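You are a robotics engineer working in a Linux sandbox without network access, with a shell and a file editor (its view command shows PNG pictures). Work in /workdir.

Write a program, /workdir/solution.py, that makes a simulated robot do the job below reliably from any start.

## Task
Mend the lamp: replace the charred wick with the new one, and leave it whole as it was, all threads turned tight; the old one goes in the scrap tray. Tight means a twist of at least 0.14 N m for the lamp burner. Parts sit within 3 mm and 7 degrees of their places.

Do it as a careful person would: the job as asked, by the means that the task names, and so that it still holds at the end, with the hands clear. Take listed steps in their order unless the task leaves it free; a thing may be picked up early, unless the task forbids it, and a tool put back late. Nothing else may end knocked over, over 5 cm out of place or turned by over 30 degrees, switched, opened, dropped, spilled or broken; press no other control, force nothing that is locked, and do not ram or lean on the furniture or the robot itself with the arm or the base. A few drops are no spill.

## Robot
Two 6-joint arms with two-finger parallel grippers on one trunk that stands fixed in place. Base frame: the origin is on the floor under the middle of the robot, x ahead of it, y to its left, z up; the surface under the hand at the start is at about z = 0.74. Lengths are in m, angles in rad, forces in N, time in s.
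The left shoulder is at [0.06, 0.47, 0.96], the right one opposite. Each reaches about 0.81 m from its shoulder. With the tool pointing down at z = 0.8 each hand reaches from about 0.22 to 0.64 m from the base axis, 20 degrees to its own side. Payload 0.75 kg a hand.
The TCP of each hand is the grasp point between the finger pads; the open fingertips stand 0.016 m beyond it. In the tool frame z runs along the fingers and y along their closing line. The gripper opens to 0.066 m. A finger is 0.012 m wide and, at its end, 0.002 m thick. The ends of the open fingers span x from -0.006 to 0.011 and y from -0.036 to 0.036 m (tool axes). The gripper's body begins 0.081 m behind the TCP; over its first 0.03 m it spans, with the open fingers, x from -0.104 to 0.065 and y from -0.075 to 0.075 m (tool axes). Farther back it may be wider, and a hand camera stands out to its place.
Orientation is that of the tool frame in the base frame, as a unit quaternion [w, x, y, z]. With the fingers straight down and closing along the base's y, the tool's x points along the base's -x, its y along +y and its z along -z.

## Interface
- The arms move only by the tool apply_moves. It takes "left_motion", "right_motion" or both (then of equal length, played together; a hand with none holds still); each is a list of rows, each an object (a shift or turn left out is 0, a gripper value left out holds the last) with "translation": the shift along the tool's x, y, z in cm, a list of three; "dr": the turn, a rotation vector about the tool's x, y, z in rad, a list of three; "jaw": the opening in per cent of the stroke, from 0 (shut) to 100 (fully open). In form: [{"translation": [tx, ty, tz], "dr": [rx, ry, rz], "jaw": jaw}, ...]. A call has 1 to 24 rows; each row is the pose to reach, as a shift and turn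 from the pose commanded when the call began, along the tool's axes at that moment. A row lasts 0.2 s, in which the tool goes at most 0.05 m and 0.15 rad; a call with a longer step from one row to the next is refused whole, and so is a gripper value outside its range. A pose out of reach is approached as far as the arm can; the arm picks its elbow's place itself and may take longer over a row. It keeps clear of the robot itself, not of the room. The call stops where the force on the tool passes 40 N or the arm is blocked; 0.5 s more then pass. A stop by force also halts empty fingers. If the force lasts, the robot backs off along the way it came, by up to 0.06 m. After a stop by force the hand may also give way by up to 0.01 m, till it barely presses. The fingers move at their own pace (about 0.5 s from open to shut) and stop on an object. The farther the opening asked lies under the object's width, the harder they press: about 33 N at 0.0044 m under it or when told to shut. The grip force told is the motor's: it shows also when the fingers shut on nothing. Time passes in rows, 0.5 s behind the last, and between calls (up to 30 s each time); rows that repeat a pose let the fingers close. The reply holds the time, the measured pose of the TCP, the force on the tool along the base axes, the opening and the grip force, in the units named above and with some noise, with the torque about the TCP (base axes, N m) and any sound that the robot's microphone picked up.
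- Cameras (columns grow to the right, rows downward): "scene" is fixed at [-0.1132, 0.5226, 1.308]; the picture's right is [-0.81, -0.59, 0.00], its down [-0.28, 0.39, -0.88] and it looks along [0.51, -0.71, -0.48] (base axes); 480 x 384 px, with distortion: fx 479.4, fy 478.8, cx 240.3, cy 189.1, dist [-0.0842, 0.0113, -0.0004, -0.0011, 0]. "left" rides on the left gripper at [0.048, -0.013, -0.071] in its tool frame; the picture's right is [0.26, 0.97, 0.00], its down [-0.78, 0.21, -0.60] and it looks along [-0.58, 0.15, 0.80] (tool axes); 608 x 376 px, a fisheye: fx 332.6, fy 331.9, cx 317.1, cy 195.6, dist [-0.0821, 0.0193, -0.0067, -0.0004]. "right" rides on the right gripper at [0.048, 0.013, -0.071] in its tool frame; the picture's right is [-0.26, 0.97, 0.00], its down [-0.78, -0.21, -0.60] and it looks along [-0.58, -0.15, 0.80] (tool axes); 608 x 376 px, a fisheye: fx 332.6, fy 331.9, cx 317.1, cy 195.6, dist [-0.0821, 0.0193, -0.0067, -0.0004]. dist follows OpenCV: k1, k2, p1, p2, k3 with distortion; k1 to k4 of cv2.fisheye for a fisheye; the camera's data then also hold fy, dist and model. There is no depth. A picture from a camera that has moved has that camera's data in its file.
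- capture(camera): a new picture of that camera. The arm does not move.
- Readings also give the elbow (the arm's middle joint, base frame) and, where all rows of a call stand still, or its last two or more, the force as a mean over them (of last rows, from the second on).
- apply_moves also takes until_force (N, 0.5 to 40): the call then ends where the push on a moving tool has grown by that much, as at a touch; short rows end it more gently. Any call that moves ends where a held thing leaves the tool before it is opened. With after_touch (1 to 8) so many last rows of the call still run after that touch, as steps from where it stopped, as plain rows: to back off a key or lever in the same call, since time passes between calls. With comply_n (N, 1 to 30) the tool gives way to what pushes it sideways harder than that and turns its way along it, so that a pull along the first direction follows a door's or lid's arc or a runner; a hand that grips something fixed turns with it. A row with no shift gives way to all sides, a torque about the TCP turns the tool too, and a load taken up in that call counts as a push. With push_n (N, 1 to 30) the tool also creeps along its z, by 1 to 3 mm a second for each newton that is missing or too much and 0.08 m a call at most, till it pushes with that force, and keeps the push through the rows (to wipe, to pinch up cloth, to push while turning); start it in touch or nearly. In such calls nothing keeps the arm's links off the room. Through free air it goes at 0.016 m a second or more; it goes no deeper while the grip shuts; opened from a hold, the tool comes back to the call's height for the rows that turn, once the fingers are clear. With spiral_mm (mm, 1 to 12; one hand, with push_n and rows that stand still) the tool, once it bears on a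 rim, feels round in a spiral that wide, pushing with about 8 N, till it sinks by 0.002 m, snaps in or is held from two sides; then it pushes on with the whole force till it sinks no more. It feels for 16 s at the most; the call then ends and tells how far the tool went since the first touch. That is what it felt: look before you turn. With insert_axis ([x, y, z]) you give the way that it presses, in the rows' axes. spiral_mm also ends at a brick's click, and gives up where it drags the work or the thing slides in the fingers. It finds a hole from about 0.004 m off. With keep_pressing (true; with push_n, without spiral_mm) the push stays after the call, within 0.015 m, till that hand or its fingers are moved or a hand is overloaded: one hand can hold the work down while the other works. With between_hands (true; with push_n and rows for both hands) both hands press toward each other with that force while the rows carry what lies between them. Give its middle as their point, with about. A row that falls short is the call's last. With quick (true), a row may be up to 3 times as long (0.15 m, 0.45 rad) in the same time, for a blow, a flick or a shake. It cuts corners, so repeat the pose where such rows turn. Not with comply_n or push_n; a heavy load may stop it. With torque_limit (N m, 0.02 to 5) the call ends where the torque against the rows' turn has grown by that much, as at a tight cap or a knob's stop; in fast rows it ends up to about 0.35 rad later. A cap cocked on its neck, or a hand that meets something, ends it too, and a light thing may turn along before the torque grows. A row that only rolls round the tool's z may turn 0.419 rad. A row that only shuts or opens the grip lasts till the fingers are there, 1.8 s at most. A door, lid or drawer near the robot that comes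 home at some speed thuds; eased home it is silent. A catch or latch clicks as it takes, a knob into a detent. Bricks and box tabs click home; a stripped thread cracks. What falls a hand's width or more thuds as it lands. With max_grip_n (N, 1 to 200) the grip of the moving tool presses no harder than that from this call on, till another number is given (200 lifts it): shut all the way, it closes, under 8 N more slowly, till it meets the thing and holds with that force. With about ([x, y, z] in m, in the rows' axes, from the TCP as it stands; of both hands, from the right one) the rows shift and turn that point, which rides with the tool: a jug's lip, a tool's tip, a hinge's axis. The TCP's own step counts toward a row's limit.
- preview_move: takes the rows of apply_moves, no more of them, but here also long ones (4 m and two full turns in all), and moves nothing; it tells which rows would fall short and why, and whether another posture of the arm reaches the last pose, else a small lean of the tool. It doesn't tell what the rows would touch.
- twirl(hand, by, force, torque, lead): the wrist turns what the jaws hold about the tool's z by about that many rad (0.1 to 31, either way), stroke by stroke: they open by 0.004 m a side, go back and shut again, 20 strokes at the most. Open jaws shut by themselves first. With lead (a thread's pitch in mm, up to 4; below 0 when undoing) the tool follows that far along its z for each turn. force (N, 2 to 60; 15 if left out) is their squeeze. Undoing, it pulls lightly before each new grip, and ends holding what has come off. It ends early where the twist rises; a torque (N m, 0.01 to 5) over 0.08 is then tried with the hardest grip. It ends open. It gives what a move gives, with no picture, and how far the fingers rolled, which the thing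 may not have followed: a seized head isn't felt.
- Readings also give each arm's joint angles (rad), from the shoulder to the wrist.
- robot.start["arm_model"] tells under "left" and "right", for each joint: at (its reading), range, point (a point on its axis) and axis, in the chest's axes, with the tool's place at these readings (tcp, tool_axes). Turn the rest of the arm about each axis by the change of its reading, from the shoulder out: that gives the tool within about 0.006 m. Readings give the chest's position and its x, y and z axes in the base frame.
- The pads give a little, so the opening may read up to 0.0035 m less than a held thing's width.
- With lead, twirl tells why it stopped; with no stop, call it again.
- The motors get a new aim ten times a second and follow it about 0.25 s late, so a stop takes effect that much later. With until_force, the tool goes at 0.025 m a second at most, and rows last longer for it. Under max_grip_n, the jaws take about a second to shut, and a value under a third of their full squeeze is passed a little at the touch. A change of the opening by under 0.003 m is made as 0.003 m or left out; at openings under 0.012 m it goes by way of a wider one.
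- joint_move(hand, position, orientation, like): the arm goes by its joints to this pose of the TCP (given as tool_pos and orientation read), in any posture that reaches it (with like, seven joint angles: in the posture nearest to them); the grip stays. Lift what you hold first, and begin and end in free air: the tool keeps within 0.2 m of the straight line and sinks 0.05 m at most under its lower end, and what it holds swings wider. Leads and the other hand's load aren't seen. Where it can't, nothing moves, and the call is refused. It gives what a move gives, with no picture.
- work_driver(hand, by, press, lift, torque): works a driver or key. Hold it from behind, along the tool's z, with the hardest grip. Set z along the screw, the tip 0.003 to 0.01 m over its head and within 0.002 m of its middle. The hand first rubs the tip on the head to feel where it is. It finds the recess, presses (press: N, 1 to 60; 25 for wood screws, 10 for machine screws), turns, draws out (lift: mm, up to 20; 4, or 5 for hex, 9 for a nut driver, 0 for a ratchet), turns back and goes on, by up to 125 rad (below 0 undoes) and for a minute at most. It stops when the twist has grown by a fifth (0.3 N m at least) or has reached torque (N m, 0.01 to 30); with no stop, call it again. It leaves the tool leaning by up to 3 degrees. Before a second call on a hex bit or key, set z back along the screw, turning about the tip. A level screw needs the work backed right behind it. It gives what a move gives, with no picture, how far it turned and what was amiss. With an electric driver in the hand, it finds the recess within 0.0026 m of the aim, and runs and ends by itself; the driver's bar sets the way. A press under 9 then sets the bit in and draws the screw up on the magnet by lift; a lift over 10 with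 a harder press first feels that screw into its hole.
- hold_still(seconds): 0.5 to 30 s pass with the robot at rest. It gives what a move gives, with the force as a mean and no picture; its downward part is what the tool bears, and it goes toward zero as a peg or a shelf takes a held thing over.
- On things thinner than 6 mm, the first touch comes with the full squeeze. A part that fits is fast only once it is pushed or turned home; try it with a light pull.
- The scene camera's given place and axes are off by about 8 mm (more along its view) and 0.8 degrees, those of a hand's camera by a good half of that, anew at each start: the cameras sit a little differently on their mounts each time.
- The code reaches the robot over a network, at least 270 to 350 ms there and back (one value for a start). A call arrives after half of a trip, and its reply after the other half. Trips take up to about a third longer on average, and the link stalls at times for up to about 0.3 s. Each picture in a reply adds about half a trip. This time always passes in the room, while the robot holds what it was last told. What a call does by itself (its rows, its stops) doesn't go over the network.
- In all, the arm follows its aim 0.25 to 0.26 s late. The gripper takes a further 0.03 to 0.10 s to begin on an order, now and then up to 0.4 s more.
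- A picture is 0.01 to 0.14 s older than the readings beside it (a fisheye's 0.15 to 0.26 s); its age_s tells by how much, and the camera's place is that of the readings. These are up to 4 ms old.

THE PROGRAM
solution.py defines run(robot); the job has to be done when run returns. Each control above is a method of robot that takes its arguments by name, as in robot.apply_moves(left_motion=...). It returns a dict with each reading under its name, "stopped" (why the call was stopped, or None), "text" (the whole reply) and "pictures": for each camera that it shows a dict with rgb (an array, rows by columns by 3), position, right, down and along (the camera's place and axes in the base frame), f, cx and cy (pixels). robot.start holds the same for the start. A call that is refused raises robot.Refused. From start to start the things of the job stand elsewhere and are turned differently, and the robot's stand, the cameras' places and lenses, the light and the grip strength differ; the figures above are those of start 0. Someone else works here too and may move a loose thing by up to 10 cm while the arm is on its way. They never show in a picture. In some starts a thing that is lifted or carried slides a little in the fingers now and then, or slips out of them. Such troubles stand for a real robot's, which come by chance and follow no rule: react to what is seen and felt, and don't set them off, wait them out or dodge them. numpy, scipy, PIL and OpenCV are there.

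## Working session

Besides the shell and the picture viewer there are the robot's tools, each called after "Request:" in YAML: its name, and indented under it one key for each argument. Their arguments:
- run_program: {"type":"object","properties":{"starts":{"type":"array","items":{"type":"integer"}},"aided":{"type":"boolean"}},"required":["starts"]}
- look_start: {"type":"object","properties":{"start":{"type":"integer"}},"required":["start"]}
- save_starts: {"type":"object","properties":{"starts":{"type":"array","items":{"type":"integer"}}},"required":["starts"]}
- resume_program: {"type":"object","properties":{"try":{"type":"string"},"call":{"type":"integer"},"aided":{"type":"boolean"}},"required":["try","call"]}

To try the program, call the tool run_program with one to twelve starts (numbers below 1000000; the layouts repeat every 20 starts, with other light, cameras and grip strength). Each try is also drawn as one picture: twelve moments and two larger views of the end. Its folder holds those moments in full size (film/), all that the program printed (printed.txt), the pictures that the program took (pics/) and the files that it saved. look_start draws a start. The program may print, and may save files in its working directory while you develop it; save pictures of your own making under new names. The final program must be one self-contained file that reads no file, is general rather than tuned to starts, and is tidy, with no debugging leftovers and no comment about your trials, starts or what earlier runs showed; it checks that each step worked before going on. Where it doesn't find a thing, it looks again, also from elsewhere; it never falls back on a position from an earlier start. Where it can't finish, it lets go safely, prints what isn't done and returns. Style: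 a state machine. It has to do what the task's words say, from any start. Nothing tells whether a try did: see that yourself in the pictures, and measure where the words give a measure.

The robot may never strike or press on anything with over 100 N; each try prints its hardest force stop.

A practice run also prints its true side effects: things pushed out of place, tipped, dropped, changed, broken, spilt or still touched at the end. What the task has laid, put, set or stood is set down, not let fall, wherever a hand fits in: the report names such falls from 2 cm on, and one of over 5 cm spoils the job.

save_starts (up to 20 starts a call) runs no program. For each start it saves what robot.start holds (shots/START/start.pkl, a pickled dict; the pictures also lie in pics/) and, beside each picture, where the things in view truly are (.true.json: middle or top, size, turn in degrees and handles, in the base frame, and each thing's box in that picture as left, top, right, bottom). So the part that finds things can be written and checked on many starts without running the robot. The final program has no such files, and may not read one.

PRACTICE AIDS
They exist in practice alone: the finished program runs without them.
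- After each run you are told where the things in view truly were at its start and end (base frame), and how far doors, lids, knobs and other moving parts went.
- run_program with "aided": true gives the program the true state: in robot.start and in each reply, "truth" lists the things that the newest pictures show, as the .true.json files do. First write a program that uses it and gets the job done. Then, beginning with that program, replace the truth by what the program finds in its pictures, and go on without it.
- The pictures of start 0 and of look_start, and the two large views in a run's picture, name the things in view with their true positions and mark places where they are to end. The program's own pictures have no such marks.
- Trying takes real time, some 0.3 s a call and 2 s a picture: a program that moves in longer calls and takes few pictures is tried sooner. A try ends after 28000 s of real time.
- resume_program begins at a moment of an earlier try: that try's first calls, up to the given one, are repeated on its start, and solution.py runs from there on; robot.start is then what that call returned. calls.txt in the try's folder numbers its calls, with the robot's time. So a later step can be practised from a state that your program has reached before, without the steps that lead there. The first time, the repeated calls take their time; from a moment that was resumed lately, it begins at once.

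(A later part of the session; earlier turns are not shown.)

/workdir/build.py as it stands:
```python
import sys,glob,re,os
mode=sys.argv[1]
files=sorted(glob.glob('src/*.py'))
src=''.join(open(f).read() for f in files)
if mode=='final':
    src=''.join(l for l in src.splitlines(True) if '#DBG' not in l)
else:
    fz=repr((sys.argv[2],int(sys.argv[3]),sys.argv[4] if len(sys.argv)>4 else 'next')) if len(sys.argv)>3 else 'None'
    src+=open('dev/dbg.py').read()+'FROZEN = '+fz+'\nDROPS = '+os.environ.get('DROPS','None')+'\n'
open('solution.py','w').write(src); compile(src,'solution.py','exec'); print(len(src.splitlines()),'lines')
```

```bash
cd /workdir && cut -c1-260 runs/045_start137/trace.txt | sed -n 1,90p
```

```text
137 230 STATE search
141 236   seen l foot 0.301 moved [  4.11 -26.08] res [ 0.26 -0.32 -0.41] [-0.47  0.62] err [ 0.02 -3.66] mark 6
141 236   on lamp burner 0.349 [-0.04 -0.11  0.42] 0.282 foot [363.  45. 740.] y-63.0 t0 | old [0. 0. 0.] t0 | bur [0. 0. 4.] t0 y-158.0
141 236 STATE take_off_burner
145 241   seen l foot 0.343 moved [ 0.3  -0.47] res [ 0.02 -0.05  0.12] [-0.03 -0.01] err [ 0.31 -4.13] mark 6
146 244   idle twist -0.124
149 248   settle [-0.   -0.59  0.07]
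150 248   seen l foot 0.34 moved [-1.26  0.29] res [-0.15 -0.04 -0.12] [-0.02  0.1 ] err [-0.95 -3.84] mark 6
150 248   hover miss [ 0.93 -0.87  0.22] [-0.1   0.11  0.09]
152 252   settle [-0.31 -0.05  0.36]
153 252   seen l foot 0.349 moved [-0.09 -0.05] res [-0.13 -0.03  0.23] [-0.02  0.08] err [-1.04 -3.89] mark 6
153 252   hover miss [-0.17 -0.08  0.29] [-0.05 -0.03  0.05]
156 257 closed burner 0.05 [0.35 0.02 0.63] [ 0.91 -0.2   1.13] lift -0.9 foot [363.  45. 740.] y-63.0 t0 | old [0. 0. 0.] t0 | bur [0. 0. 4.] t0 y-159.0
157 259   loosen -2.408 twist 0.177 drag 0.1 foot [363.  45. 740.] y-63.0 t0 | old [0. 0. 0.] t0 | bur [0. 0. 4.] t0 y-153.0
158 260   loosen -2.308 twist 0.118 drag 0.1 foot [363.  45. 740.] y-63.0 t0 | old [0. 0. 0.] t0 | bur [0. 0. 4.] t0 y-148.0
161 264   in hand burner 0.269 10 [-1.45  0.26 29.63] [ 0.36 -0.06] moved [-2.    0.84  0.38] w 0.05
161 264   left behind 0.388 [ 1.25  0.03 -0.64]
162 268 lifted burner foot [363.  45. 740.] y-63.0 t0 | old [0. 0. 0.] t0 | bur [ 0.  0. 35.] t0 y-15.0
163 268   in hand burner 0.29 10 [-1.36  0.23 29.53] [ 0.33 -0.03] moved [ 0.09 -0.02 -0.1 ] w 0.05
163 268 STATE set_aside
163 268 put down burner [0.31 0.16 0.74] yaw 0.0 clear 0.015 first [0.31 0.16 0.74] 0.015
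165 273   in hand burner 0.317 1 [-1.75  0.39 29.9 ] [ 0.63 -0.13] moved [-0.39  0.16  0.36] w 0.05
167 276   lower 5.0 height 0.388 off [ 0.09  0.95 -1.47] lift 2.8 foot [363.  45. 740.] y-63.0 t0 | old [0. 0. 0.] t0
168 278   lower 3.0 height -0.589 off [0.6  0.72 0.5 ] lift 4.9 foot [363.  45. 740.] y-63.0 t0 | old [0. 0. 0.] t0
169 279   lower 3.0 height -0.941 off [0.61 0.78 3.16] lift 9.5 foot [363.  45. 740.] y-63.0 t0 | old [0. 0. 0.] t0
173 282   seen l burner 0.346 moved [-0.79  0.36] res [ 0.09 -0.15 -0.54] [0.03 0.2 ] err [ 0.76 -3.73] mark 7
173 282 STATE scrap_old_wick
179 297   seen r foot 0.395 moved [1.7  0.33] res [0.02 0.01 0.05] [-0.06 -0.05] err [ 0.66 -3.56] mark 8
179 297 pick old wick right pitch, yaw [0.12 0.  ] of [ 0.12 -1.6 ]
182 302   settle [1.76 2.1  2.76]
184 305   settle [1.84 3.02 5.1 ]
186 308   settle [-0.44 -0.04  1.63]
187 308   seen r foot 0.441 moved [0.08 0.09] res [ 0.07 -0.07  0.13] [-0.04  0.02] err [ 0.73 -3.47] mark 8
187 308   hover miss [-0.79  0.23  1.26] [-0.15  0.25  0.21]
188 310 TROUBLE the fingers came down on something at the old wick foot [363.  45. 740.] y-63.0 t0 | old [0. 0. 0.] t0 foot [363.  45. 740.] t0 | old wick [363.  45. 802.] t0 | new wick [239.  38. 740.] t0 | burner [304. 160. 740.] t0 | chimney [491. 158. 740.
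188 310 STATE recover
191 314 STATE scrap_old_wick
195 319   seen r foot 0.398 moved [-0.94  0.7 ] res [0.06 0.95 1.07] [-0.12 -0.33] err [-0.21 -2.77] mark 8
195 319 pick old wick right pitch, yaw [ 0.12 -0.4 ] of [ 0.12 -1.6 ]
198 325   settle [ 2.33 -0.59  1.82]
200 328   settle [-0.51  1.62  2.03]
202 331   settle [-0.48 -0.1  -1.38]
203 331   seen r foot 0.437 moved [ 0.   -0.49] res [ 0.02 -0.25 -0.14] [0.01 0.08] err [-0.21 -3.26] mark 8
203 331   hover miss [-0.64  0.49 -1.04] [-0.01  0.02 -0.2 ]
206 336 closed old wick 0.02 [0.26 1.7  4.8 ] [-0.15  0.04  3.95] lift -0.1 foot [363.  45. 740.] y-63.0 t0 | old [-1.  0.  1.] t0
208 338   in hand old wick 0.295 10 [ 3.19 -0.1  28.94] [-7.69  0.04] moved [ 0.52  0.1  -0.85] w 0.02
208 338   left behind 0.492 [ 0.13 -0.05 -0.12]
209 340 lifted old wick foot [363.  45. 740.] y-63.0 t0 | old [-1. -3. 35.] t1
210 340   in hand old wick 0.308 1 [ 3.24 -0.07 28.83] [-7.63  0.02] moved [ 0.06  0.03 -0.11] w 0.02
213 347   in hand old wick 0.428 1 [ 3.18 -0.06 28.9 ] [-7.57  0.02] moved [-0.06  0.    0.07] w 0.019
213 347   seen r tray 0.763 moved [-0.57  1.52] res [ 0.67 -0.32 -1.37] [0.38 0.8 ] err [-0.23 -2.58] mark 1
216 355   settle [-2.19 -1.73  0.39]
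218 358   settle [ 0.19 -0.49  0.32]
219 358   in hand old wick 0.433 1 [ 3.2  -0.04 28.83] [-7.5  -0.01] moved [ 0.01  0.03 -0.06] w 0.019
219 358   seen r tray 0.722 moved [ 0.59 -0.19] res [ 0.09  0.14 -0.58] [ 0.29 -0.27] err [ 0.36 -2.77] mark 1
219 358   hover miss [-0.42 -1.09  0.83] [-0.09  0.02 -0.44]
221 362   lower 5.0 height 5.539 off [-0.11 -1.35 -0.33] lift 2.6 foot [363.  45. 740.] y-63.0 t0
222 363   lower 3.0 height 4.316 off [ 0.21 -1.36  1.42] lift 11.5 foot [363.  45. 740.] y-63.0 t0
223 364   lower 3.0 height 4.197 off [ 1.03 -0.52  4.23] lift 10.8 foot [363.  45. 740.] y-63.0 t0
227 367   seen r old wick 0.59 moved [0.22 0.46] res [-0.04 -0.02  0.13] [ 0.08 -0.05] err [ 0.54 -2.86] mark 9
227 367 scrapped foot [363.  45. 740.] t0 | old wick [ 387. -121.  744.] t0 | new wick [239.  38. 740.] t0 | burner [304. 160. 740.] t0 | chimney [491. 158. 740.] t0 | shade [491. 158. 790.] t0 | tray [ 387. -120.  740.] t0
230 374   seen r tray 0.753 moved [0.15 0.83] res [ 1.06 -0.24 -1.26] [0.33 1.04] err [-0.49 -2.94] mark 1
230 374 STATE fit_new_wick
235 387   seen l new wick 0.51 moved [-0.13  0.76] res [-0.08  0.05 -0.04] [ 0.43 -0.37] err [ 0.45 -2.97] mark 2
235 387 pick new wick left pitch, yaw [0.05 1.2 ] of [ 0.  -1.6]
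238 394   settle [-1.49 -1.13  0.81]
240 397   settle [-0.8  -0.06  0.45]
242 400   settle [-0.87 -0.23  0.97]
244 403   settle [-0.11 -0.59 -0.25]
245 403   seen l new wick 0.509 moved [0.07 0.16] res [-0.16  0.03  0.3 ] [ 0.16 -0.15] err [ 0.52 -2.81] mark 2
245 403   hover miss [ 0.12 -0.89 -0.35] [-0.02  0.04  0.54]
248 408 closed new wick 0.02 [ 1.06 -0.8   0.41] [1.63 0.03 0.58] lift -0.3 foot [363.  45. 740.] y-63.0 t0
249 409 lifted new wick foot [363.  45. 740.] y-63.0 t0
250 409   in hand new wick 0.326 1 [ 2.32  0.11 26.44] [-3.57  0.02] moved [-0.43  0.25 -0.02] w 0.02
253 417   in hand new wick 0.348 1 [ 2.4   0.18 26.36] [-3.76 -0.13] moved [ 0.08  0.07 -0.07] w 0.02
253 417   seen l foot 0.358 moved [1.13 0.06] res [ 0.1   0.01 -0.37] [-0.07 -0.03] err [ 0.92 -3.2 ] mark 10
256 422   settle [-0.76  0.04  1.34]
258 425   settle [-1.43  0.03 -1.03]
260 428   settle [ 0.48 -0.4   1.09]
262 431   settle [ 0.62 -0.83  0.34]
264 434   settle [-0.8   1.66 -0.63]
266 437   settle [-1.21 -0.29 -0.31]
268 440   settle [ 0.13 -0.52  0.43]
269 440   in hand new wick 0.348 1 [ 2.38  0.18 26.43] [-3.81 -0.11] moved [-0.02  0.    0.07] w 0.02
269 440   seen l foot 0.418 moved [-0.01 -0.33] res [ 0.06 -0.15 -0.16] [-0.13  0.14] err [ 0.91 -3.53] mark 10
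269 440   hover miss [ 0.2  -0.22  0.38] [ 0.21 -0.02  0.3 ]
269 440 insert new wick yaw 0.0 foot [363.  45. 740.] y-63.0 t0 | new [ 0.  0. 35.] t1
270 442   lower 10.0 height 86.645 off [ 0.59 -0.5  -0.28] lift 2.7 foot [363.  45. 740.] y-63.0 t0 | new [ 0.  0. 24.] t1
271 443   lower 5.0 height 80.413 off [ 0.66 -0.32 -1.51] lift 2.8 foot [363.  45. 740.] y-63.0 t0 | new [ 0.  0. 18.] t0
272 444   lower 5.0 height 76.177 off [ 0.68 -0.6  -0.73] lift 3.2 foot [363.  45. 740.] y-63.0 t0 | new [ 0.  0. 14.] t0
```

```bash
cd /workdir && python3 build.py final && python3 dev/lint.py && python3 build.py dev
```

```text
1919 lines
unused local outline {'eye'}
undefined set()
long [1602]
2052 lines
```

Request:
run_program:
  starts: [138,139,140,141,142,143,144,145,146,147,148,149]
  aided: true

```text
start 138: the program ran to its end; ended at 695 s after 429 calls; force stops 0; side effects: none; picture: runs/046_start138/film.png
truly, at the start (base frame, m): new wick middle [0.401, 0.084, 0.756], turned -92.0 degrees; lamp chimney middle [0.36, 0.22, 0.872], turned -90.0 degrees; lamp shade middle [0.36, 0.22, 0.88], turned -90.0 degrees; lamp burner middle [0.36, 0.22, 0.81], turned -90.0 degrees; lamp scrap top [0.271, 0.024, 0.744], turned 38.0 degrees; long divider middle [0.39, -0.359, 0.77], turned 0.0 degrees; mould base middle [0.47, -0.53, 0.748], turned -90.0 degrees; mould side middle [0.39, -0.312, 0.773], turned 180.0 degrees; clamping frame middle [0.302, -0.53, 0.757], turned -90.0 degrees; paraffin lamp foot middle [0.36, 0.22, 0.786], turned -90.0 degrees; mould side middle [0.39, -0.268, 0.773], turned 180.0 degrees; mould end middle [0.451, -0.707, 0.769], turned -90.0 degrees; mould end middle [0.329, -0.707, 0.769], turned -90.0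 degrees; short divider middle [0.451, -0.753, 0.769], turned -90.0 degrees; short divider middle [0.329, -0.753, 0.769], turned -90.0 degrees; leaflet middle [0.729, -0.53, 0.873], turned -90.0 degrees
truly, at the end (base frame, m): lamp chimney middle [0.36, 0.221, 0.872], turned -84.0 degrees; lamp shade middle [0.36, 0.221, 0.88], turned -88.0 degrees; lamp burner middle [0.359, 0.221, 0.81], turned -19.0 degrees; charred wick middle [0.272, 0.025, 0.76], turned -105.0 degrees; lamp scrap top [0.271, 0.024, 0.744], turned 38.0 degrees; long divider middle [0.39, -0.359, 0.77], turned 0.0 degrees; mould side middle [0.39, -0.312, 0.773], turned 180.0 degrees; mould side middle [0.39, -0.268, 0.773], turned 180.0 degrees; clamping frame middle [0.302, -0.53, 0.757], turned -90.0 degrees; paraffin lamp foot middle [0.359, 0.221, 0.786], turned -85.0 degrees; mould base middle [0.47, -0.53, 0.748], turned -90.0 degrees; leaflet middle [0.613, 0.212, 0.873], turned -86.0 degrees; mould end middle [0.329, -0.707, 0.769], turned -90.0 degrees; mould end middle [0.451, -0.707, 0.769], turned -90.0 degrees; leaflet middle [0.729, -0.53, 0.873], turned -90.0 degrees; short divider middle [0.329, -0.753, 0.769], turned -90.0 degrees
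take_off_burner: stopped in row 4 (left hand): the held thing left the tool; the commanded pose is now the measured one
fit_burner: the burner is not where it was
The lamp is mended.

start 139: the program ran to its end; ended at 743 s after 465 calls; force stops 0; side effects: none; picture: runs/046_start139/film.png
truly, at the start (base frame, m): new wick middle [0.395, 0.015, 0.756], turned 139.0 degrees; lamp chimney middle [0.46, 0.22, 0.872], turned -90.0 degrees; lamp shade middle [0.46, 0.22, 0.88], turned -90.0 degrees; lamp burner middle [0.46, 0.22, 0.81], turned -90.0 degrees; lamp scrap top [0.424, -0.153, 0.744], turned -8.0 degrees; paraffin lamp foot middle [0.46, 0.22, 0.786], turned -90.0 degrees; scrap tray middle [0.424, -0.153, 0.751], turned -8.0 degrees; mould side middle [0.49, -0.268, 0.773], turned 180.0 degrees; mould side middle [0.49, -0.312, 0.773], turned 180.0 degrees
truly, at the end (base frame, m): lamp chimney middle [0.459, 0.224, 0.872], turned -89.0 degrees; lamp shade middle [0.459, 0.224, 0.88], turned -89.0 degrees; lamp burner middle [0.459, 0.223, 0.81], turned 174.0 degrees; charred wick middle [0.422, -0.155, 0.76], turned -134.0 degrees; lamp scrap top [0.425, -0.153, 0.744], turned -8.0 degrees; long divider middle [0.49, -0.359, 0.77], turned 0.0 degrees; mould side middle [0.49, -0.312, 0.773], turned 180.0 degrees; clamping frame middle [0.402, -0.53, 0.757], turned -90.0 degrees; mould side middle [0.49, -0.268, 0.773], turned 180.0 degrees; paraffin lamp foot middle [0.459, 0.223, 0.786], turned -88.0 degrees; mould base middle [0.57, -0.53, 0.748], turned -90.0 degrees; scrap tray middle [0.425, -0.153, 0.751], turned -8.0 degrees; mould end middle [0.429, -0.707, 0.769], turned -90.0 degrees
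The lamp is mended.

start 140: the program ran to its end; ended at 667 s after 411 calls; force stops 0; side effects: none; picture: runs/046_start140/film.png
truly, at the start (base frame, m): new wick middle [0.325, -0.193, 0.756], turned -69.0 degrees; lamp chimney middle [0.31, 0.12, 0.872], turned -90.0 degrees; lamp shade middle [0.31, 0.12, 0.88], turned -90.0 degrees; lamp burner middle [0.31, 0.12, 0.81], turned -90.0 degrees; lamp scrap top [0.306, -0.065, 0.744], turned 102.0 degrees; scrap tray middle [0.306, -0.065, 0.751], turned 102.0 degrees; leaflet middle [0.565, 0.052, 0.873], turned -82.0 degrees; paraffin lamp foot middle [0.31, 0.12, 0.786], turned -90.0 degrees; mould side middle [0.34, -0.368, 0.773], turned 180.0 degrees; mould side middle [0.34, -0.412, 0.773], turned 180.0 degrees; long divider middle [0.34, -0.459, 0.77], turned 0.0 degrees
truly, at the end (base frame, m): new wick middle [0.311, 0.12, 0.818], turned -50.0 degrees; lamp chimney middle [0.311, 0.121, 0.872], turned -90.0 degrees; lamp shade middle [0.311, 0.121, 0.88], turned -90.0 degrees; lamp burner middle [0.311, 0.12, 0.81], turned -177.0 degrees; charred wick middle [0.309, -0.065, 0.76], turned -102.0 degrees; lamp scrap top [0.306, -0.065, 0.744], turned 102.0 degrees; mould side middle [0.34, -0.412, 0.773], turned 180.0 degrees; mould side middle [0.34, -0.368, 0.773], turned 180.0 degrees; long divider middle [0.34, -0.459, 0.77], turned 0.0 degrees; mould base middle [0.42, -0.63, 0.748], turned -90.0 degrees; clamping frame middle [0.252, -0.63, 0.757], turned -90.0 degrees; paraffin lamp foot middle [0.311, 0.12, 0.786], turned -92.0 degrees; leaflet middle [0.679, -0.63, 0.873], turned -90.0 degrees
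The lamp is mended.

start 141: the program ran to its end; ended at 635 s after 387 calls; force stops 0; side effects: none; picture: runs/046_start141/film.png
truly, at the start (base frame, m): new wick middle [0.36, -0.101, 0.756], turned -155.0 degrees; lamp chimney middle [0.36, 0.07, 0.872], turned -90.0 degrees; lamp shade middle [0.36, 0.07, 0.88], turned -90.0 degrees; lamp burner middle [0.36, 0.07, 0.81], turned -90.0 degrees; charred wick middle [0.36, 0.07, 0.818], turned -90.0 degrees; lamp scrap top [0.46, -0.27, 0.744], turned -90.0 degrees; paraffin lamp foot middle [0.36, 0.07, 0.786], turned -90.0 degrees; scrap tray middle [0.46, -0.27, 0.751], turned -90.0 degrees; mould side middle [0.39, -0.418, 0.773], turned 180.0 degrees; leaflet middle [0.687, -0.076, 0.873], turned -91.0 degrees; mould side middle [0.39, -0.462, 0.773], turned 180.0 degrees
truly, at the end (base frame, m): new wick middle [0.361, 0.072, 0.818], turned -147.0 degrees; lamp chimney middle [0.361, 0.071, 0.872], turned -89.0 degrees; lamp shade middle [0.361, 0.071, 0.88], turned -89.0 degrees; lamp burner middle [0.361, 0.072, 0.81], turned 180.0 degrees; charred wick middle [0.461, -0.268, 0.76], turned -121.0 degrees; lamp scrap top [0.461, -0.27, 0.744], turned -90.0 degrees; mould side middle [0.39, -0.418, 0.773], turned 180.0 degrees; mould side middle [0.39, -0.462, 0.773], turned 180.0 degrees; long divider middle [0.39, -0.509, 0.77], turned 0.0 degrees; scrap tray middle [0.461, -0.27, 0.751], turned -90.0 degrees; clamping frame middle [0.302, -0.68, 0.757], turned -90.0 degrees; mould base middle [0.47, -0.68, 0.748], turned -90.0 degrees; paraffin lamp foot middle [0.361, 0.072, 0.786], turned -89.0 degrees
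The lamp is mended.

start 142: the program ran to its end; ended at 735 s after 466 calls; force stops 0; side effects: none; picture: runs/046_start142/film.png
truly, at the start (base frame, m): new wick middle [0.34, 0.037, 0.756], turned -130.0 degrees; lamp chimney middle [0.36, 0.17, 0.872], turned -90.0 degrees; lamp shade middle [0.36, 0.17, 0.88], turned -90.0 degrees; lamp burner middle [0.36, 0.17, 0.81], turned -90.0 degrees; lamp scrap top [0.344, -0.07, 0.744], turned -58.0 degrees; scrap tray middle [0.344, -0.07, 0.751], turned -58.0 degrees; paraffin lamp foot middle [0.36, 0.17, 0.786], turned -90.0 degrees; mould side middle [0.39, -0.318, 0.773], turned 180.0 degrees
truly, at the end (base frame, m): lamp chimney middle [0.361, 0.17, 0.872], turned -88.0 degrees; lamp shade middle [0.361, 0.17, 0.88], turned -88.0 degrees; lamp burner middle [0.361, 0.17, 0.81], turned -168.0 degrees; charred wick middle [0.348, -0.071, 0.76], turned -106.0 degrees; lamp scrap top [0.345, -0.072, 0.744], turned -58.0 degrees; mould side middle [0.39, -0.362, 0.773], turned 180.0 degrees; long divider middle [0.39, -0.409, 0.77], turned 0.0 degrees; mould side middle [0.39, -0.318, 0.773], turned 180.0 degrees; clamping frame middle [0.302, -0.58, 0.757], turned -90.0 degrees; mould base middle [0.47, -0.58, 0.748], turned -90.0 degrees; paraffin lamp foot middle [0.361, 0.17, 0.786], turned -90.0 degrees; scrap tray middle [0.345, -0.072, 0.751], turned -58.0 degrees; mould end middle [0.329, -0.757, 0.769], turned -90.0 degrees
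The lamp is mended.

start 143: the program ran to its end; ended at 664 s after 391 calls; force stops 0; side effects: none; picture: runs/046_start143/film.png
truly, at the start (base frame, m): new wick middle [0.333, 0.019, 0.756], turned 19.0 degrees; lamp chimney middle [0.46, 0.07, 0.872], turned -90.0 degrees; lamp shade middle [0.46, 0.07, 0.88], turned -90.0 degrees; lamp burner middle [0.46, 0.07, 0.81], turned -90.0 degrees; lamp scrap top [0.354, -0.076, 0.744], turned -22.0 degrees; paraffin lamp foot middle [0.46, 0.07, 0.786], turned -90.0 degrees; scrap tray middle [0.354, -0.076, 0.751], turned -22.0 degrees
truly, at the end (base frame, m): lamp chimney middle [0.461, 0.073, 0.872], turned -90.0 degrees; lamp shade middle [0.461, 0.073, 0.88], turned -90.0 degrees; lamp burner middle [0.46, 0.073, 0.81], turned 167.0 degrees; charred wick middle [0.355, -0.076, 0.76], turned -103.0 degrees; lamp scrap top [0.354, -0.077, 0.744], turned -22.0 degrees; mould side middle [0.49, -0.418, 0.773], turned 180.0 degrees; mould side middle [0.49, -0.462, 0.773], turned 180.0 degrees; long divider middle [0.49, -0.509, 0.77], turned 0.0 degrees; clamping frame middle [0.402, -0.68, 0.757], turned -90.0 degrees; scrap tray middle [0.354, -0.077, 0.751], turned -22.0 degrees; paraffin lamp foot middle [0.46, 0.073, 0.786], turned -87.0 degrees
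The lamp is mended.

start 144: the program ran to its end; ended at 637 s after 397 calls; force stops 0; side effects: none; picture: runs/046_start144/film.png
truly, at the start (base frame, m): new wick middle [0.432, -0.034, 0.756], turned 172.0 degrees; lamp chimney middle [0.36, 0.12, 0.872], turned -90.0 degrees; lamp shade middle [0.36, 0.12, 0.88], turned -90.0 degrees; lamp burner middle [0.36, 0.12, 0.81], turned -90.0 degrees; lamp scrap top [0.325, -0.235, 0.744], turned -19.0 degrees; scrap tray middle [0.325, -0.235, 0.751], turned -19.0 degrees; paraffin lamp foot middle [0.36, 0.12, 0.786], turned -90.0 degrees; leaflet middle [0.595, 0.032, 0.873], turned -92.0 degrees; mould side middle [0.39, -0.369, 0.773], turned 180.0 degrees; mould side middle [0.39, -0.413, 0.773], turned 180.0 degrees; long divider middle [0.39, -0.459, 0.77], turned 0.0 degrees
truly, at the end (base frame, m): new wick middle [0.361, 0.123, 0.818], turned 175.0 degrees; lamp chimney middle [0.362, 0.123, 0.872], turned -89.0 degrees; lamp shade middle [0.361, 0.123, 0.88], turned -89.0 degrees; lamp burner middle [0.361, 0.123, 0.81], turned -163.0 degrees; charred wick middle [0.327, -0.234, 0.76], turned -96.0 degrees; lamp scrap top [0.326, -0.234, 0.744], turned -19.0 degrees; mould side middle [0.39, -0.413, 0.773], turned 180.0 degrees; mould side middle [0.39, -0.369, 0.773], turned 180.0 degrees; long divider middle [0.39, -0.459, 0.77], turned 0.0 degrees; scrap tray middle [0.326, -0.234, 0.751], turned -19.0 degrees; clamping frame middle [0.302, -0.63, 0.757], turned -90.0 degrees; mould base middle [0.47, -0.63, 0.748], turned -90.0 degrees; paraffin lamp foot middle [0.361, 0.123, 0.786], turned -87.0 degrees
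The lamp is mended.

start 145: the program ran to its end; ended at 764 s after 467 calls; force stops 0; side effects: none; picture: runs/046_start145/film.png
truly, at the start (base frame, m): new wick middle [0.465, -0.255, 0.756], turned -116.0 degrees; lamp chimney middle [0.46, 0.07, 0.872], turned -90.0 degrees; lamp shade middle [0.46, 0.07, 0.88], turned -90.0 degrees; lamp burner middle [0.46, 0.07, 0.81], turned -90.0 degrees; lamp scrap top [0.439, -0.054, 0.744], turned -166.0 degrees; paraffin lamp foot middle [0.46, 0.07, 0.786], turned -90.0 degrees; scrap tray middle [0.439, -0.054, 0.751], turned -166.0 degrees; mould side middle [0.49, -0.418, 0.773], turned 180.0 degrees
truly, at the end (base frame, m): lamp chimney middle [0.46, 0.071, 0.872], turned -81.0 degrees; lamp shade middle [0.46, 0.072, 0.88], turned -86.0 degrees; lamp burner middle [0.46, 0.071, 0.81], turned 175.0 degrees; charred wick middle [0.441, -0.054, 0.76], turned -120.0 degrees; lamp scrap top [0.439, -0.054, 0.744], turned -166.0 degrees; mould side middle [0.49, -0.418, 0.773], turned 180.0 degrees; mould side middle [0.49, -0.462, 0.773], turned 180.0 degrees; long divider middle [0.49, -0.509, 0.77], turned 0.0 degrees; clamping frame middle [0.402, -0.68, 0.757], turned -90.0 degrees; paraffin lamp foot middle [0.46, 0.071, 0.786], turned -89.0 degrees
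The lamp is mended.

start 146: the program ran to its end; ended at 641 s after 403 calls; force stops 0; side effects: none; picture: runs/046_start146/film.png
truly, at the start (base frame, m): new wick middle [0.395, -0.036, 0.756], turned -73.0 degrees; lamp chimney middle [0.41, 0.12, 0.872], turned -90.0 degrees; lamp shade middle [0.41, 0.12, 0.88], turned -90.0 degrees; lamp burner middle [0.41, 0.12, 0.81], turned -90.0 degrees; lamp scrap top [0.303, -0.091, 0.744], turned -23.0 degrees; scrap tray middle [0.303, -0.091, 0.751], turned -23.0 degrees; paraffin lamp foot middle [0.41, 0.12, 0.786], turned -90.0 degrees
truly, at the end (base frame, m): lamp chimney middle [0.411, 0.12, 0.872], turned -90.0 degrees; lamp shade middle [0.411, 0.121, 0.88], turned -90.0 degrees; lamp burner middle [0.411, 0.12, 0.81], turned -173.0 degrees; charred wick middle [0.307, -0.092, 0.76], turned -115.0 degrees; lamp scrap top [0.304, -0.093, 0.744], turned -23.0 degrees; mould side middle [0.44, -0.412, 0.773], turned 180.0 degrees; mould side middle [0.44, -0.368, 0.773], turned 180.0 degrees; long divider middle [0.44, -0.459, 0.77], turned 0.0 degrees; clamping frame middle [0.352, -0.63, 0.757], turned -90.0 degrees; paraffin lamp foot middle [0.411, 0.12, 0.786], turned -90.0 degrees; mould base middle [0.52, -0.63, 0.748], turned -90.0 degrees; scrap tray middle [0.304, -0.093, 0.751], turned -23.0 degrees
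The lamp is mended.

start 147: the program ran to its end; ended at 723 s after 431 calls; force stops 0; side effects: none; picture: runs/046_start147/film.png
truly, at the start (base frame, m): new wick middle [0.422, -0.172, 0.756], turned -174.0 degrees; lamp chimney middle [0.41, 0.12, 0.872], turned -90.0 degrees; lamp shade middle [0.41, 0.12, 0.88], turned -90.0 degrees; lamp burner middle [0.41, 0.12, 0.81], turned -90.0 degrees; charred wick middle [0.41, 0.12, 0.818], turned -90.0 degrees; lamp scrap top [0.485, -0.034, 0.744], turned -35.0 degrees; scrap tray middle [0.485, -0.034, 0.751], turned -35.0 degrees; paraffin lamp foot middle [0.41, 0.12, 0.786], turned -90.0 degrees; mould side middle [0.44, -0.368, 0.773], turned 180.0 degrees; mould side middle [0.44, -0.412, 0.773], turned 180.0 degrees; leaflet middle [0.698, 0.031, 0.873], turned -80.0 degrees; long divider middle [0.44, -0.459, 0.77], turned 0.0 degrees
truly, at the end (base frame, m): new wick middle [0.411, 0.121, 0.818], turned -111.0 degrees; lamp chimney middle [0.411, 0.121, 0.872], turned -86.0 degrees; lamp shade middle [0.411, 0.121, 0.88], turned -86.0 degrees; lamp burner middle [0.411, 0.121, 0.81], turned -162.0 degrees; charred wick middle [0.489, -0.036, 0.76], turned -95.0 degrees; lamp scrap top [0.485, -0.034, 0.744], turned -35.0 degrees; mould side middle [0.44, -0.412, 0.773], turned 180.0 degrees; mould side middle [0.44, -0.368, 0.773], turned 180.0 degrees; long divider middle [0.44, -0.459, 0.77], turned 0.0 degrees; clamping frame middle [0.352, -0.63, 0.757], turned -90.0 degrees; paraffin lamp foot middle [0.411, 0.121, 0.786], turned -91.0 degrees; mould base middle [0.52, -0.63, 0.748], turned -90.0 degrees
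fit_new_wick: the new wick is not where it was
The lamp is mended.

start 148: the program ran to its end; ended at 783 s after 472 calls; force stops 0; side effects: none; picture: runs/046_start148/film.png
truly, at the start (base frame, m): new wick middle [0.338, -0.182, 0.756], turned 62.0 degrees; lamp chimney middle [0.46, 0.17, 0.872], turned -90.0 degrees; lamp shade middle [0.46, 0.17, 0.88], turned -90.0 degrees; lamp burner middle [0.46, 0.17, 0.81], turned -90.0 degrees; lamp scrap top [0.488, -0.045, 0.744], turned 68.0 degrees; paraffin lamp foot middle [0.46, 0.17, 0.786], turned -90.0 degrees; scrap tray middle [0.488, -0.045, 0.751], turned 68.0 degrees
truly, at the end (base frame, m): lamp chimney middle [0.46, 0.171, 0.872], turned -88.0 degrees; lamp shade middle [0.46, 0.171, 0.88], turned -88.0 degrees; lamp burner middle [0.46, 0.17, 0.81], turned 177.0 degrees; charred wick middle [0.489, -0.047, 0.76], turned -120.0 degrees; lamp scrap top [0.488, -0.045, 0.744], turned 68.0 degrees; mould side middle [0.49, -0.362, 0.773], turned 180.0 degrees; long divider middle [0.49, -0.409, 0.77], turned 0.0 degrees; mould side middle [0.49, -0.318, 0.773], turned 180.0 degrees; clamping frame middle [0.402, -0.58, 0.757], turned -90.0 degrees; paraffin lamp foot middle [0.46, 0.17, 0.786], turned -90.0 degrees; mould base middle [0.57, -0.58, 0.748], turned -90.0 degrees
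scrap_old_wick: the old wick is not where it was
The lamp is mended.

start 149: the program ran to its end; ended at 720 s after 446 calls; force stops 0; side effects: none; picture: runs/046_start149/film.png
truly, at the start (base frame, m): new wick middle [0.49, -0.086, 0.756], turned -133.0 degrees; lamp chimney middle [0.41, 0.17, 0.872], turned -90.0 degrees; lamp shade middle [0.41, 0.17, 0.88], turned -90.0 degrees; lamp burner middle [0.41, 0.17, 0.81], turned -90.0 degrees; lamp scrap top [0.342, -0.155, 0.744], turned 13.0 degrees; paraffin lamp foot middle [0.41, 0.17, 0.786], turned -90.0 degrees; scrap tray middle [0.342, -0.155, 0.751], turned 13.0 degrees; mould side middle [0.44, -0.318, 0.773], turned 180.0 degrees; leaflet middle [0.658, 0.07, 0.873], turned -97.0 degrees; mould side middle [0.44, -0.362, 0.773], turned 180.0 degrees; long divider middle [0.44, -0.409, 0.77], turned 0.0 degrees
truly, at the end (base frame, m): new wick middle [0.411, 0.171, 0.818], turned -93.0 degrees; lamp chimney middle [0.411, 0.172, 0.872], turned -89.0 degrees; lamp shade middle [0.411, 0.172, 0.88], turned -89.0 degrees; lamp burner middle [0.411, 0.171, 0.81], turned -160.0 degrees; charred wick middle [0.341, -0.157, 0.76], turned -97.0 degrees; lamp scrap top [0.343, -0.154, 0.744], turned 13.0 degrees; mould side middle [0.44, -0.362, 0.773], turned 180.0 degrees; long divider middle [0.44, -0.409, 0.77], turned 0.0 degrees; mould side middle [0.44, -0.318, 0.773], turned 180.0 degrees; clamping frame middle [0.352, -0.58, 0.757], turned -90.0 degrees; paraffin lamp foot middle [0.411, 0.171, 0.786], turned -89.0 degrees; mould base middle [0.52, -0.58, 0.748], turned -90.0 degrees; scrap tray middle [0.343, -0.154, 0.751], turned 13.0 degrees; mould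 end middle [0.379, -0.757, 0.769], turned -90.0 degrees
The lamp is mended.
```

```bash
cd /workdir; cat dev/sum.sh; cat dev/tight.py | head -30; python3 dev/tight.py 046 2>&1 | cut -c1-200; grep -h "loosen" runs/046_start*/trace.txt | awk '{print $7-$9}' | sort -n | awk '{a[NR]=$1} END{print NR, a[1], a[int(NR/2)], a[int(NR*0.9)], a[NR]}'
```

```text
#!/bin/bash
# sum.sh RUNPREFIX : troubles, slides and end state of each run
for d in runs/$1*; do echo "== $d $(tail -1 $d/printed.txt)"; grep -E "TROUBLE|stopped|out of reach" $d/trace.txt | sed 's/ foot \[.*//' | cut -c1-130 | head -${2:-8}
python3 - $d <<'PY'
import re,sys
last=None
for l in open(sys.argv[1]+'/trace.txt'):
    if 'closed' in l: last=None
    m=re.search(r"in hand (.*?) ([0-9.]+) (\d+) \[(.*?)\] \[(.*?)\] moved \[(.*?)\]",l)
    if m:
        mv=[float(x) for x in m[6].split()]
        if last==m[1] and max(map(abs,mv))>2 or float(m[2])<0.26: print('   slide',l.split()[0],m[1],m[2],m[3],'['+' '.join(m[4].split())+']',m[5].split(),'moved',mv)
        last=m[1]
PY
done
# tight.py PREFIX : last twists of the tightening, and the burner's true height and turn
import sys,glob,re
for d in sorted(glob.glob('runs/'+sys.argv[1]+'*')):
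    L=open(d+'/trace.txt').read().splitlines()
    idle=[l.split()[-1] for l in L if 'idle twist' in l]
    sn=[l for l in L if '  snug' in l]
    tw=[re.search(r'twist (\S+)',l)[1][:5] for l in sn]
    seat=[re.sub(r' foot.*','',l.split('seating')[1]) for l in L if 'seating burner' in l]
    print(d[5:],'idle',idle[-1:], 'snug',' '.join(tw[-10:]),'|',' '.join(seat[-1].split()) if seat else '')
046_start138 idle ['0.043'] snug -0.46 -0.51 | burner 0.356 0.415 [-0.28 -0.44 -0.14] 0.797
046_start139 idle ['0.112'] snug -0.34 -0.36 -0.38 -0.47 | burner 0.349 0.463 [ 0.31 -0.52 -0.36] 0.189
046_start140 idle ['0.166'] snug -0.33 -0.54 | burner 0.373 0.458 [-0.2 -0.6 -0.14] 0.601
046_start141 idle ['0.084'] snug -0.40 -0.45 -0.43 -0.64 | burner 0.362 0.467 [-0.02 -0.43 -0.47] 0.31
046_start142 idle ['0.14'] snug -0.37 -0.38 -0.40 -0.45 -0.44 -0.72 | burner 0.342 0.427 [-0.17 -0.67 -0.35] 0.278
046_start143 idle ['0.107'] snug -0.36 -0.74 | burner 0.364 0.424 [ 0.02 -0.46 -0.51] 0.593
046_start144 idle ['0.055'] snug -0.40 -0.35 -0.54 | burner 0.279 0.392 [-0.11 -0.38 -0.09] 0.261
046_start145 idle ['0.061'] snug -0.31 -0.48 | burner 0.348 0.447 [ 0.21 -0.59 -0.47] 0.391
046_start146 idle ['0.093'] snug -0.23 -0.30 -0.32 -0.39 -0.41 -0.52 | burner 0.357 0.475 [ 0.28 -0.68 -0.41] 0.292
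046_start147 idle ['0.071'] snug -0.31 -0.31 -0.40 -0.32 -0.64 | burner 0.32 0.431 [-0.23 -0.51 -0.31] 0.403
046_start148 idle ['0.111'] snug -0.44 -0.40 -0.43 -0.53 | burner 0.301 0.406 [-0.08 -0.59 -0.27] 0.334
046_start149 idle ['0.131'] snug -0.51 | burner 0.359 0.457 [-0.06 -0.55 -0.19] 0.393
123 0 0 0 0
```

```bash
cd /workdir && grep -n "STATE\|TROUBLE\|put down\|stroke\|on lamp\|stance\|hint\|not seen" runs/046_start138/trace.txt | cut -c1-330; echo; grep -n "STATE\|TROUBLE\|put down\|on lamp\|stance\|hint\|not seen" runs/046_start148/trace.txt | cut -c1-330
```

```text
1:0 0 STATE first_look
6:0 0 STATE survey
39:14 33 STATE move_chimney
50:32 59 put down chimney [0.3  0.36 0.74] yaw 0.0 clear 0.015 first [0.3  0.36 0.74] 0.015
56:42 73 STATE take_off_burner
68:61 104 stroke 0.153 -0.3 [-0.46 -0.72  1.61] foot [360. 220. 740.] y-90.0 t0 | old [0. 0. 0.] t0 | bur [0. 0. 2.] t0 y-161.0
82:84 140 stroke 0.132 0.7 [0.26 0.29 1.3 ] foot [360. 221. 740.] y-89.0 t0 | old [0. 0. 0.] t0 | bur [0. 0. 3.] t0 y128.0
91:100 168 stroke 0.099 -0.6 [0.93 0.48 0.61] foot [360. 221. 740.] y-89.0 t0 | old [0. 0. 0.] t0 | bur [0. 0. 4.] t0 y57.0
105:123 202 TROUBLE stopped in row 4 (left hand): the held thing left the tool; the commanded pose is now the measured one foot [360. 221. 740.] y-89.0 t0 | old [ 0. -1.  0.] t0 | bur [0. 0. 4.] t0 y-161.0 foot [360. 221. 740.] t0 | old wick [360. 220. 802.] t0 | new wick [401.  84. 740.] t0 | burner [360. 221. 798.] t0 | chimne
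106:123 202 STATE recover
107:126 206 STATE search
109:130 211   on lamp burner 0.413 [ 0.17 -0.06 -0.35] 0.29 foot [360. 221. 740.] y-89.0 t0 | old [ 0. -1.  0.] t0 | bur [0. 0. 4.] t0 y-161.0
110:130 211 STATE take_off_burner
131:162 257 STATE set_aside
132:162 257 put down burner [0.47 0.14 0.74] yaw 0.0 clear 0.015 first [0.47 0.14 0.74] 0.015
138:172 271 STATE scrap_old_wick
164:212 335 STATE fit_new_wick
191:247 386 STATE fit_burner
192:251 392   not seen burner 0.03
193:251 392 TROUBLE the burner is not where it was foot [359. 221. 740.] y-84.0 t0 | new [1. 0. 0.] t0 foot [359. 221. 740.] t0 | old wick [272.  25. 744.] t0 | new wick [360. 221. 802.] t0 | burner [379.  92. 740.] t0 | chimney [293. 359. 740.] t0 | shade [292. 359. 790.] t0 | tray [271.  24. 740.] t0
194:251 392 STATE recover
195:254 396 STATE search
196:257 401   hint burner 0.92 [385.42  93.75] [379.  92.]
197:263 418   stance burner 0 0.902 0.4 0.388 [385.42  93.75] [379.  92.]
198:263 418   stance burner 90 0.902 0.197 0.156 [385.42  93.75] [379.  92.]
199:263 418   stance burner 90 0.902 0.159 0.175 [385.42  93.75] [379.  92.]
200:263 418   stance burner 90 0.902 0.203 0.16 [385.42  93.75] [379.  92.]
201:263 418   stance burner 90 0.902 0.208 0.149 [385.42  93.75] [379.  92.]
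202:263 418   stance burner 90 0.902 0.201 0.146 [385.42  93.75] [379.  92.]
203:263 418   stance burner 90 0.902 0.175 0.17 [385.42  93.75] [379.  92.]
204:263 418   stance burner 90 0.902 0.175 0.178 [385.42  93.75] [379.  92.]
205:263 418   stance burner 90 0.902 0.226 0.162 [385.42  93.75] [379.  92.]
206:263 418   stance burner 90 0.902 0.214 0.117 [385.42  93.75] [379.  92.]
207:263 418   stance burner 180 0.902 0.258 0.151 [385.42  93.75] [379.  92.]
208:263 418   stance burner 67 0.902 0.16 0.165 [385.42  93.75] [379.  92.]
209:263 418   stance burner 67 0.902 0.181 0.154 [385.42  93.75] [379.  92.]
210:263 418   stance burner 67 0.902 0.162 0.171 [385.42  93.75] [379.  92.]
211:263 418   stance burner 67 0.902 0.187 0.165 [385.42  93.75] [379.  92.]
212:263 418   stance burner 67 0.902 0.186 0.182 [385.42  93.75] [379.  92.]
213:263 418   stance burner 67 0.902 0.207 0.122 [385.42  93.75] [379.  92.]
214:263 418   stance burner 67 0.902 0.209 0.172 [385.42  93.75] [379.  92.]
215:263 418   stance burner 67 0.902 0.166 0.162 [385.42  93.75] [379.  92.]
216:263 418   stance burner 67 0.902 0.167 0.166 [385.42  93.75] [379.  92.]
217:263 418   stance burner 0 0.578 0.186 0.318 [406.25 102.08] [379.  92.]
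218:263 418   stance burner 90 0.578 0.179 0.176 [406.25 102.08] [379.  92.]
219:263 418   stance burner 90 0.578 0.207 0.128 [406.25 102.08] [379.  92.]
220:263 418   stance burner 90 0.578 0.22 0.166 [406.25 102.08] [379.  92.]
221:263 418   stance burner 90 0.578 0.247 0.096 [406.25 102.08] [379.  92.]
222:263 418   stance burner 180 0.578 0.213 0.157 [406.25 102.08] [379.  92.]
223:263 418   stance burner 67 0.578 0.188 0.181 [406.25 102.08] [379.  92.]
224:263 418   stance burner 67 0.578 0.22 0.13 [406.25 102.08] [379.  92.]
225:263 418   stance burner 0 0.566 0.224 0.268 [402.08  77.08] [379.  92.]
226:263 418   stance burner 90 0.566 0.234 0.182 [402.08  77.08] [379.  92.]
227:263 418   stance burner 90 0.566 0.183 0.174 [402.08  77.08] [379.  92.]
228:263 418   stance burner 90 0.566 0.177 0.164 [402.08  77.08] [379.  92.]
229:263 418   stance burner 90 0.566 0.188 0.178 [402.08  77.08] [379.  92.]
230:263 418   stance burner 90 0.566 0.174 0.189 [402.08  77.08] [379.  92.]
231:263 418   stance burner 90 0.566 0.13 0.215 [402.08  77.08] [379.  92.]
232:263 418   stance burner 90 0.566 0.169 0.184 [402.08  77.08] [379.  92.]
233:263 418   stance burner 90 0.566 0.217 0.113 [402.08  77.08] [379.  92.]
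234:263 418   stance burner 180 0.566 0.239 0.119 [402.08  77.08] [379.  92.]
235:263 418   stance burner 67 0.566 0.185 0.161 [402.08  77.08] [379.  92.]
236:263 418   stance burner 67 0.566 0.16 0.189 [402.08  77.08] [379.  92.]
237:263 418   stance burner 67 0.566 0.192 0.134 [402.08  77.08] [379.  92.]
238:263 418   stance burner 67 0.566 0.17 0.162 [402.08  77.08] [379.  92.]
239:263 418   stance burner 67 0.566 0.131 0.194 [402.08  77.08] [379.  92.]
241:263 418 STATE fit_burner
276:308 491 STATE tighten_burner
328:387 626 STATE fit_chimney
352:424 684 STATE check

1:0 0 STATE first_look
15:0 0 STATE survey
51:14 35 STATE move_chimney
62:32 63 put down chimney [0.57 0.29 0.74] yaw 0.0 clear 0.015 first [0.57 0.29 0.74] 0.015
68:42 78 STATE take_off_burner
115:118 202 STATE set_aside
116:118 202 put down burner [0.41 0.06 0.74] yaw -0.4 clear 0.015 first [0.41 0.06 0.74] 0.015
122:128 216 STATE scrap_old_wick
135:147 244 put down old wick [ 0.35 -0.01  0.74] yaw 0.0 clear 0.015 first [ 0.35 -0.01  0.74] 0.015
141:163 276   not seen old wick 0.002
142:163 276 TROUBLE the old wick is not where it was foot [460. 170. 740.] y-90.0 t0 foot [460. 170. 740.] t0 | old wick [329. -79. 740.] t0 | new wick [ 338. -182.  740.] t0 | burner [404.  59. 740.] t0 | chimney [564. 292. 740.] t0 | shade [564. 292. 790.] t0 | tray [488. -45. 740.] t0
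143:163 276 STATE recover
144:166 280 STATE search
145:170 286   hint old wick 0.825 [327.08 -81.25] [329. -79.]
146:176 300   stance old wick 0 0.934 0.582 0.583 [327.08 -81.25] [329. -79.]
147:176 300   stance old wick 180 0.934 0.15 0.175 [327.08 -81.25] [329. -79.]
148:176 300   stance old wick 97 0.934 0.148 0.258 [327.08 -81.25] [329. -79.]
149:176 300   stance old wick 97 0.934 0.131 0.22 [327.08 -81.25] [329. -79.]
151:176 300 STATE scrap_old_wick
173:209 356 STATE fit_new_wick
187:232 390 put down new wick [ 0.35 -0.01  0.74] yaw 0.0 clear 0.015 first [ 0.35 -0.01  0.74] 0.015
229:296 490 STATE fit_burner
268:348 563 STATE tighten_burner
319:424 692 STATE fit_chimney
345:464 760 STATE check
```

```bash
cd /workdir && sed -n 91,131p runs/046_start138/trace.txt | cut -c1-240; echo; sed -n 82,95p runs/041_start137/trace.txt | cut -c1-240; grep -h "loosen" runs/046_start*/trace.txt | awk '{print $6-$8}' | sort -n | awk '{a[NR]=$1} END{print NR, a[1], a[int(NR/2)], a[int(NR*0.9)], a[NR]}'
```

```text
100 168 stroke 0.099 -0.6 [0.93 0.48 0.61] foot [360. 221. 740.] y-89.0 t0 | old [0. 0. 0.] t0 | bur [0. 0. 4.] t0 y57.0
104 175   idle twist -0.073
107 179   settle [ 1.54 -0.02 -0.45]
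109 182   settle [-0.7  -0.99 -0.23]
111 185   settle [ 1.14 -0.81  0.08]
113 188   settle [0.56 0.04 0.03]
114 188   seen l foot 0.365 moved [0.05 0.11] res [-0.2   0.32 -0.06] [ 0.22 -0.06] err [5.72 1.2 ] mark 4
114 188   hover miss [ 0.51 -0.02  0.05] [-0.12  0.16  0.58]
117 192 closed burner 0.05 [0.86 0.68 0.13] [ 0.68  0.55 -0.09] lift -0.1 foot [360. 221. 740.] y-89.0 t0 | old [0. 0. 0.] t0 | bur [0. 0. 4.] t0 y57.0
118 194   loosen -2.452 twist 0.079 drag 0.1 foot [360. 221. 740.] y-89.0 t0 | old [0. 0. 0.] t0 | bur [0. 0. 4.] t0 y62.0
119 195   loosen -2.352 twist 0.091 drag 0.1 foot [360. 221. 740.] y-89.0 t0 | old [0. 0. 0.] t0 | bur [0. 0. 4.] t0 y68.0
122 200   in hand burner 0.328 1 [-0.62  0.28 27.95] [ 0.15 -0.09] moved [-0.85  0.9  -0.16] w 0.05
122 200   left behind 0.507 [ 1.5   0.15 -0.04]
123 202   stopped: stopped in row 4 (left hand): the held thing left the tool; the commanded pose is now the measured one
123 202 TROUBLE stopped in row 4 (left hand): the held thing left the tool; the commanded pose is now the measured one foot [360. 221. 740.] y-89.0 t0 | old [ 0. -1.  0.] t0 | bur [0. 0. 4.] t0 y-161.0 foot [360. 221. 740.] t0 | old wick [3
123 202 STATE recover
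126 206 STATE search
130 211   seen l foot 0.324 moved [ 1. -0.] res [ 0.    0.08 -0.07] [ 0.02 -0.21] err [6.72 1.2 ] mark 5
130 211   on lamp burner 0.413 [ 0.17 -0.06 -0.35] 0.29 foot [360. 221. 740.] y-89.0 t0 | old [ 0. -1.  0.] t0 | bur [0. 0. 4.] t0 y-161.0
130 211 STATE take_off_burner
134 216   seen l foot 0.401 moved [-0.08 -0.41] res [-0.08 -0.13  0.21] [-0.02  0.  ] err [6.64 0.79] mark 5
135 219   idle twist -0.156
138 223   settle [0.89 0.04 1.02]
140 226   settle [-0.97  0.37  0.11]
142 229   settle [1.19 0.01 1.1 ]
144 232   settle [ 0.22 -0.96 -0.24]
146 235   settle [ 0.41 -1.14  0.23]
148 238   settle [-0.77  0.14  0.28]
149 238   seen l foot 0.369 moved [-0.82  0.6 ] res [-0.2   0.03 -0.02] [ 0.05 -0.05] err [5.82 1.39] mark 5
149 238   hover miss [ 0.04 -0.33  0.48] [-0.1   0.21  0.8 ]
152 242 closed burner 0.051 [ 0.51 -0.65 -0.07] [ 0.25  0.12 -0.36] lift 1.0 foot [360. 221. 740.] y-89.0 t0 | old [ 0. -1.  0.] t0 | bur [0. 0. 4.] t0 y-161.0
153 244   loosen -2.453 twist 0.313 drag 0.126 foot [360. 221. 740.] y-89.0 t0 | old [ 0. -1.  0.] t0 | bur [0. 0. 4.] t0 y-159.0
154 245   loosen -2.353 twist 0.291 drag 0.126 foot [360. 221. 740.] y-89.0 t0 | old [ 0. -1.  0.] t0 | bur [0. 0. 4.] t0 y-159.0
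155 247   loosen -2.253 twist 0.606 drag 0.126 foot [360. 221. 740.] y-89.0 t0 | old [ 0. -1.  0.] t0 | bur [0. 0. 4.] t0 y-159.0
156 248   loosen -2.153 twist 0.503 drag 0.126 foot [359. 221. 740.] y-84.0 t0 | old [ 0. -1.  0.] t0 | bur [0. 0. 4.] t0 y-155.0
157 250   loosen -2.053 twist 0.129 drag 0.126 foot [359. 221. 740.] y-84.0 t0 | old [ 0. -1.  0.] t0 | bur [ 0. -1.  4.] t0 y-148.0
160 254   in hand burner 0.311 10 [-1.48  0.05 39.73] [0.75 0.13] moved [-1.37 -0.01 11.86] w 0.051
160 254   left behind 0.5 [ 0.63 -0.12 -0.34]
161 257 lifted burner foot [359. 221. 740.] y-84.0 t0 | old [0. 0. 0.] t0 | bur [ 0.  0. 27.] t0 y-29.0
162 257   in hand burner 0.332 1 [-1.61  0.14 39.82] [0.89 0.06] moved [-0.13  0.09  0.1 ] w 0.05
162 257 STATE set_aside

87 156 stroke 0.16 0.2 [0.83 1.73 0.97] foot [360.  71. 740.] y-89.0 t0 | old [0. 0. 0.] t0 | bur [0. 0. 4.] t0 y45.0
91 163   idle twist -0.082
94 167   settle [ 0.51 -0.59  1.6 ]
96 170   settle [0.06 0.77 0.65]
98 173   settle [-0.86 -0.48  0.03]
100 176   settle [ 0.18 -0.14  1.15]
101 176   seen l foot 0.352 moved [-0.17  0.26] res [-0.24  0.97  0.11] [-0.05  0.16] err [-1.31 -4.48] mark 4
101 176   hover miss [ 0.27 -0.48  1.12] [0.16 0.28 0.34]
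104 181 closed burner 0.05 [ 0.23 -0.13 -1.36] [ 1.04  0.29 -1.35] lift 0.9 foot [360.  71. 740.] y-89.0 t0 | old [0. 0. 0.] t0 | bur [-1.  0.  4.] t0 y45.0
107 185   in hand burner 0.272 10 [-1.83  0.3  26.75] [ 0.6  -0.24] moved [-1.09  1.24  0.03] w 0.05
107 185   left behind 0.386 [ 1.33  0.7  -0.22]
108 189   stopped: stopped in row 4 (left hand): the held thing left the tool; the commanded pose is now the measured one
108 189 TROUBLE stopped in row 4 (left hand): the held thing left the tool; the commanded pose is now the measured one foot [360.  71. 740.] y-89.0 t0 | old [-1.  1.  0.] t0 | bur [0. 0. 4.] t0 y-171.0 foot [360.  71. 740.] t0 | old wick [3
108 189 STATE recover
123 -0.084 0.052 0.255 0.48
```

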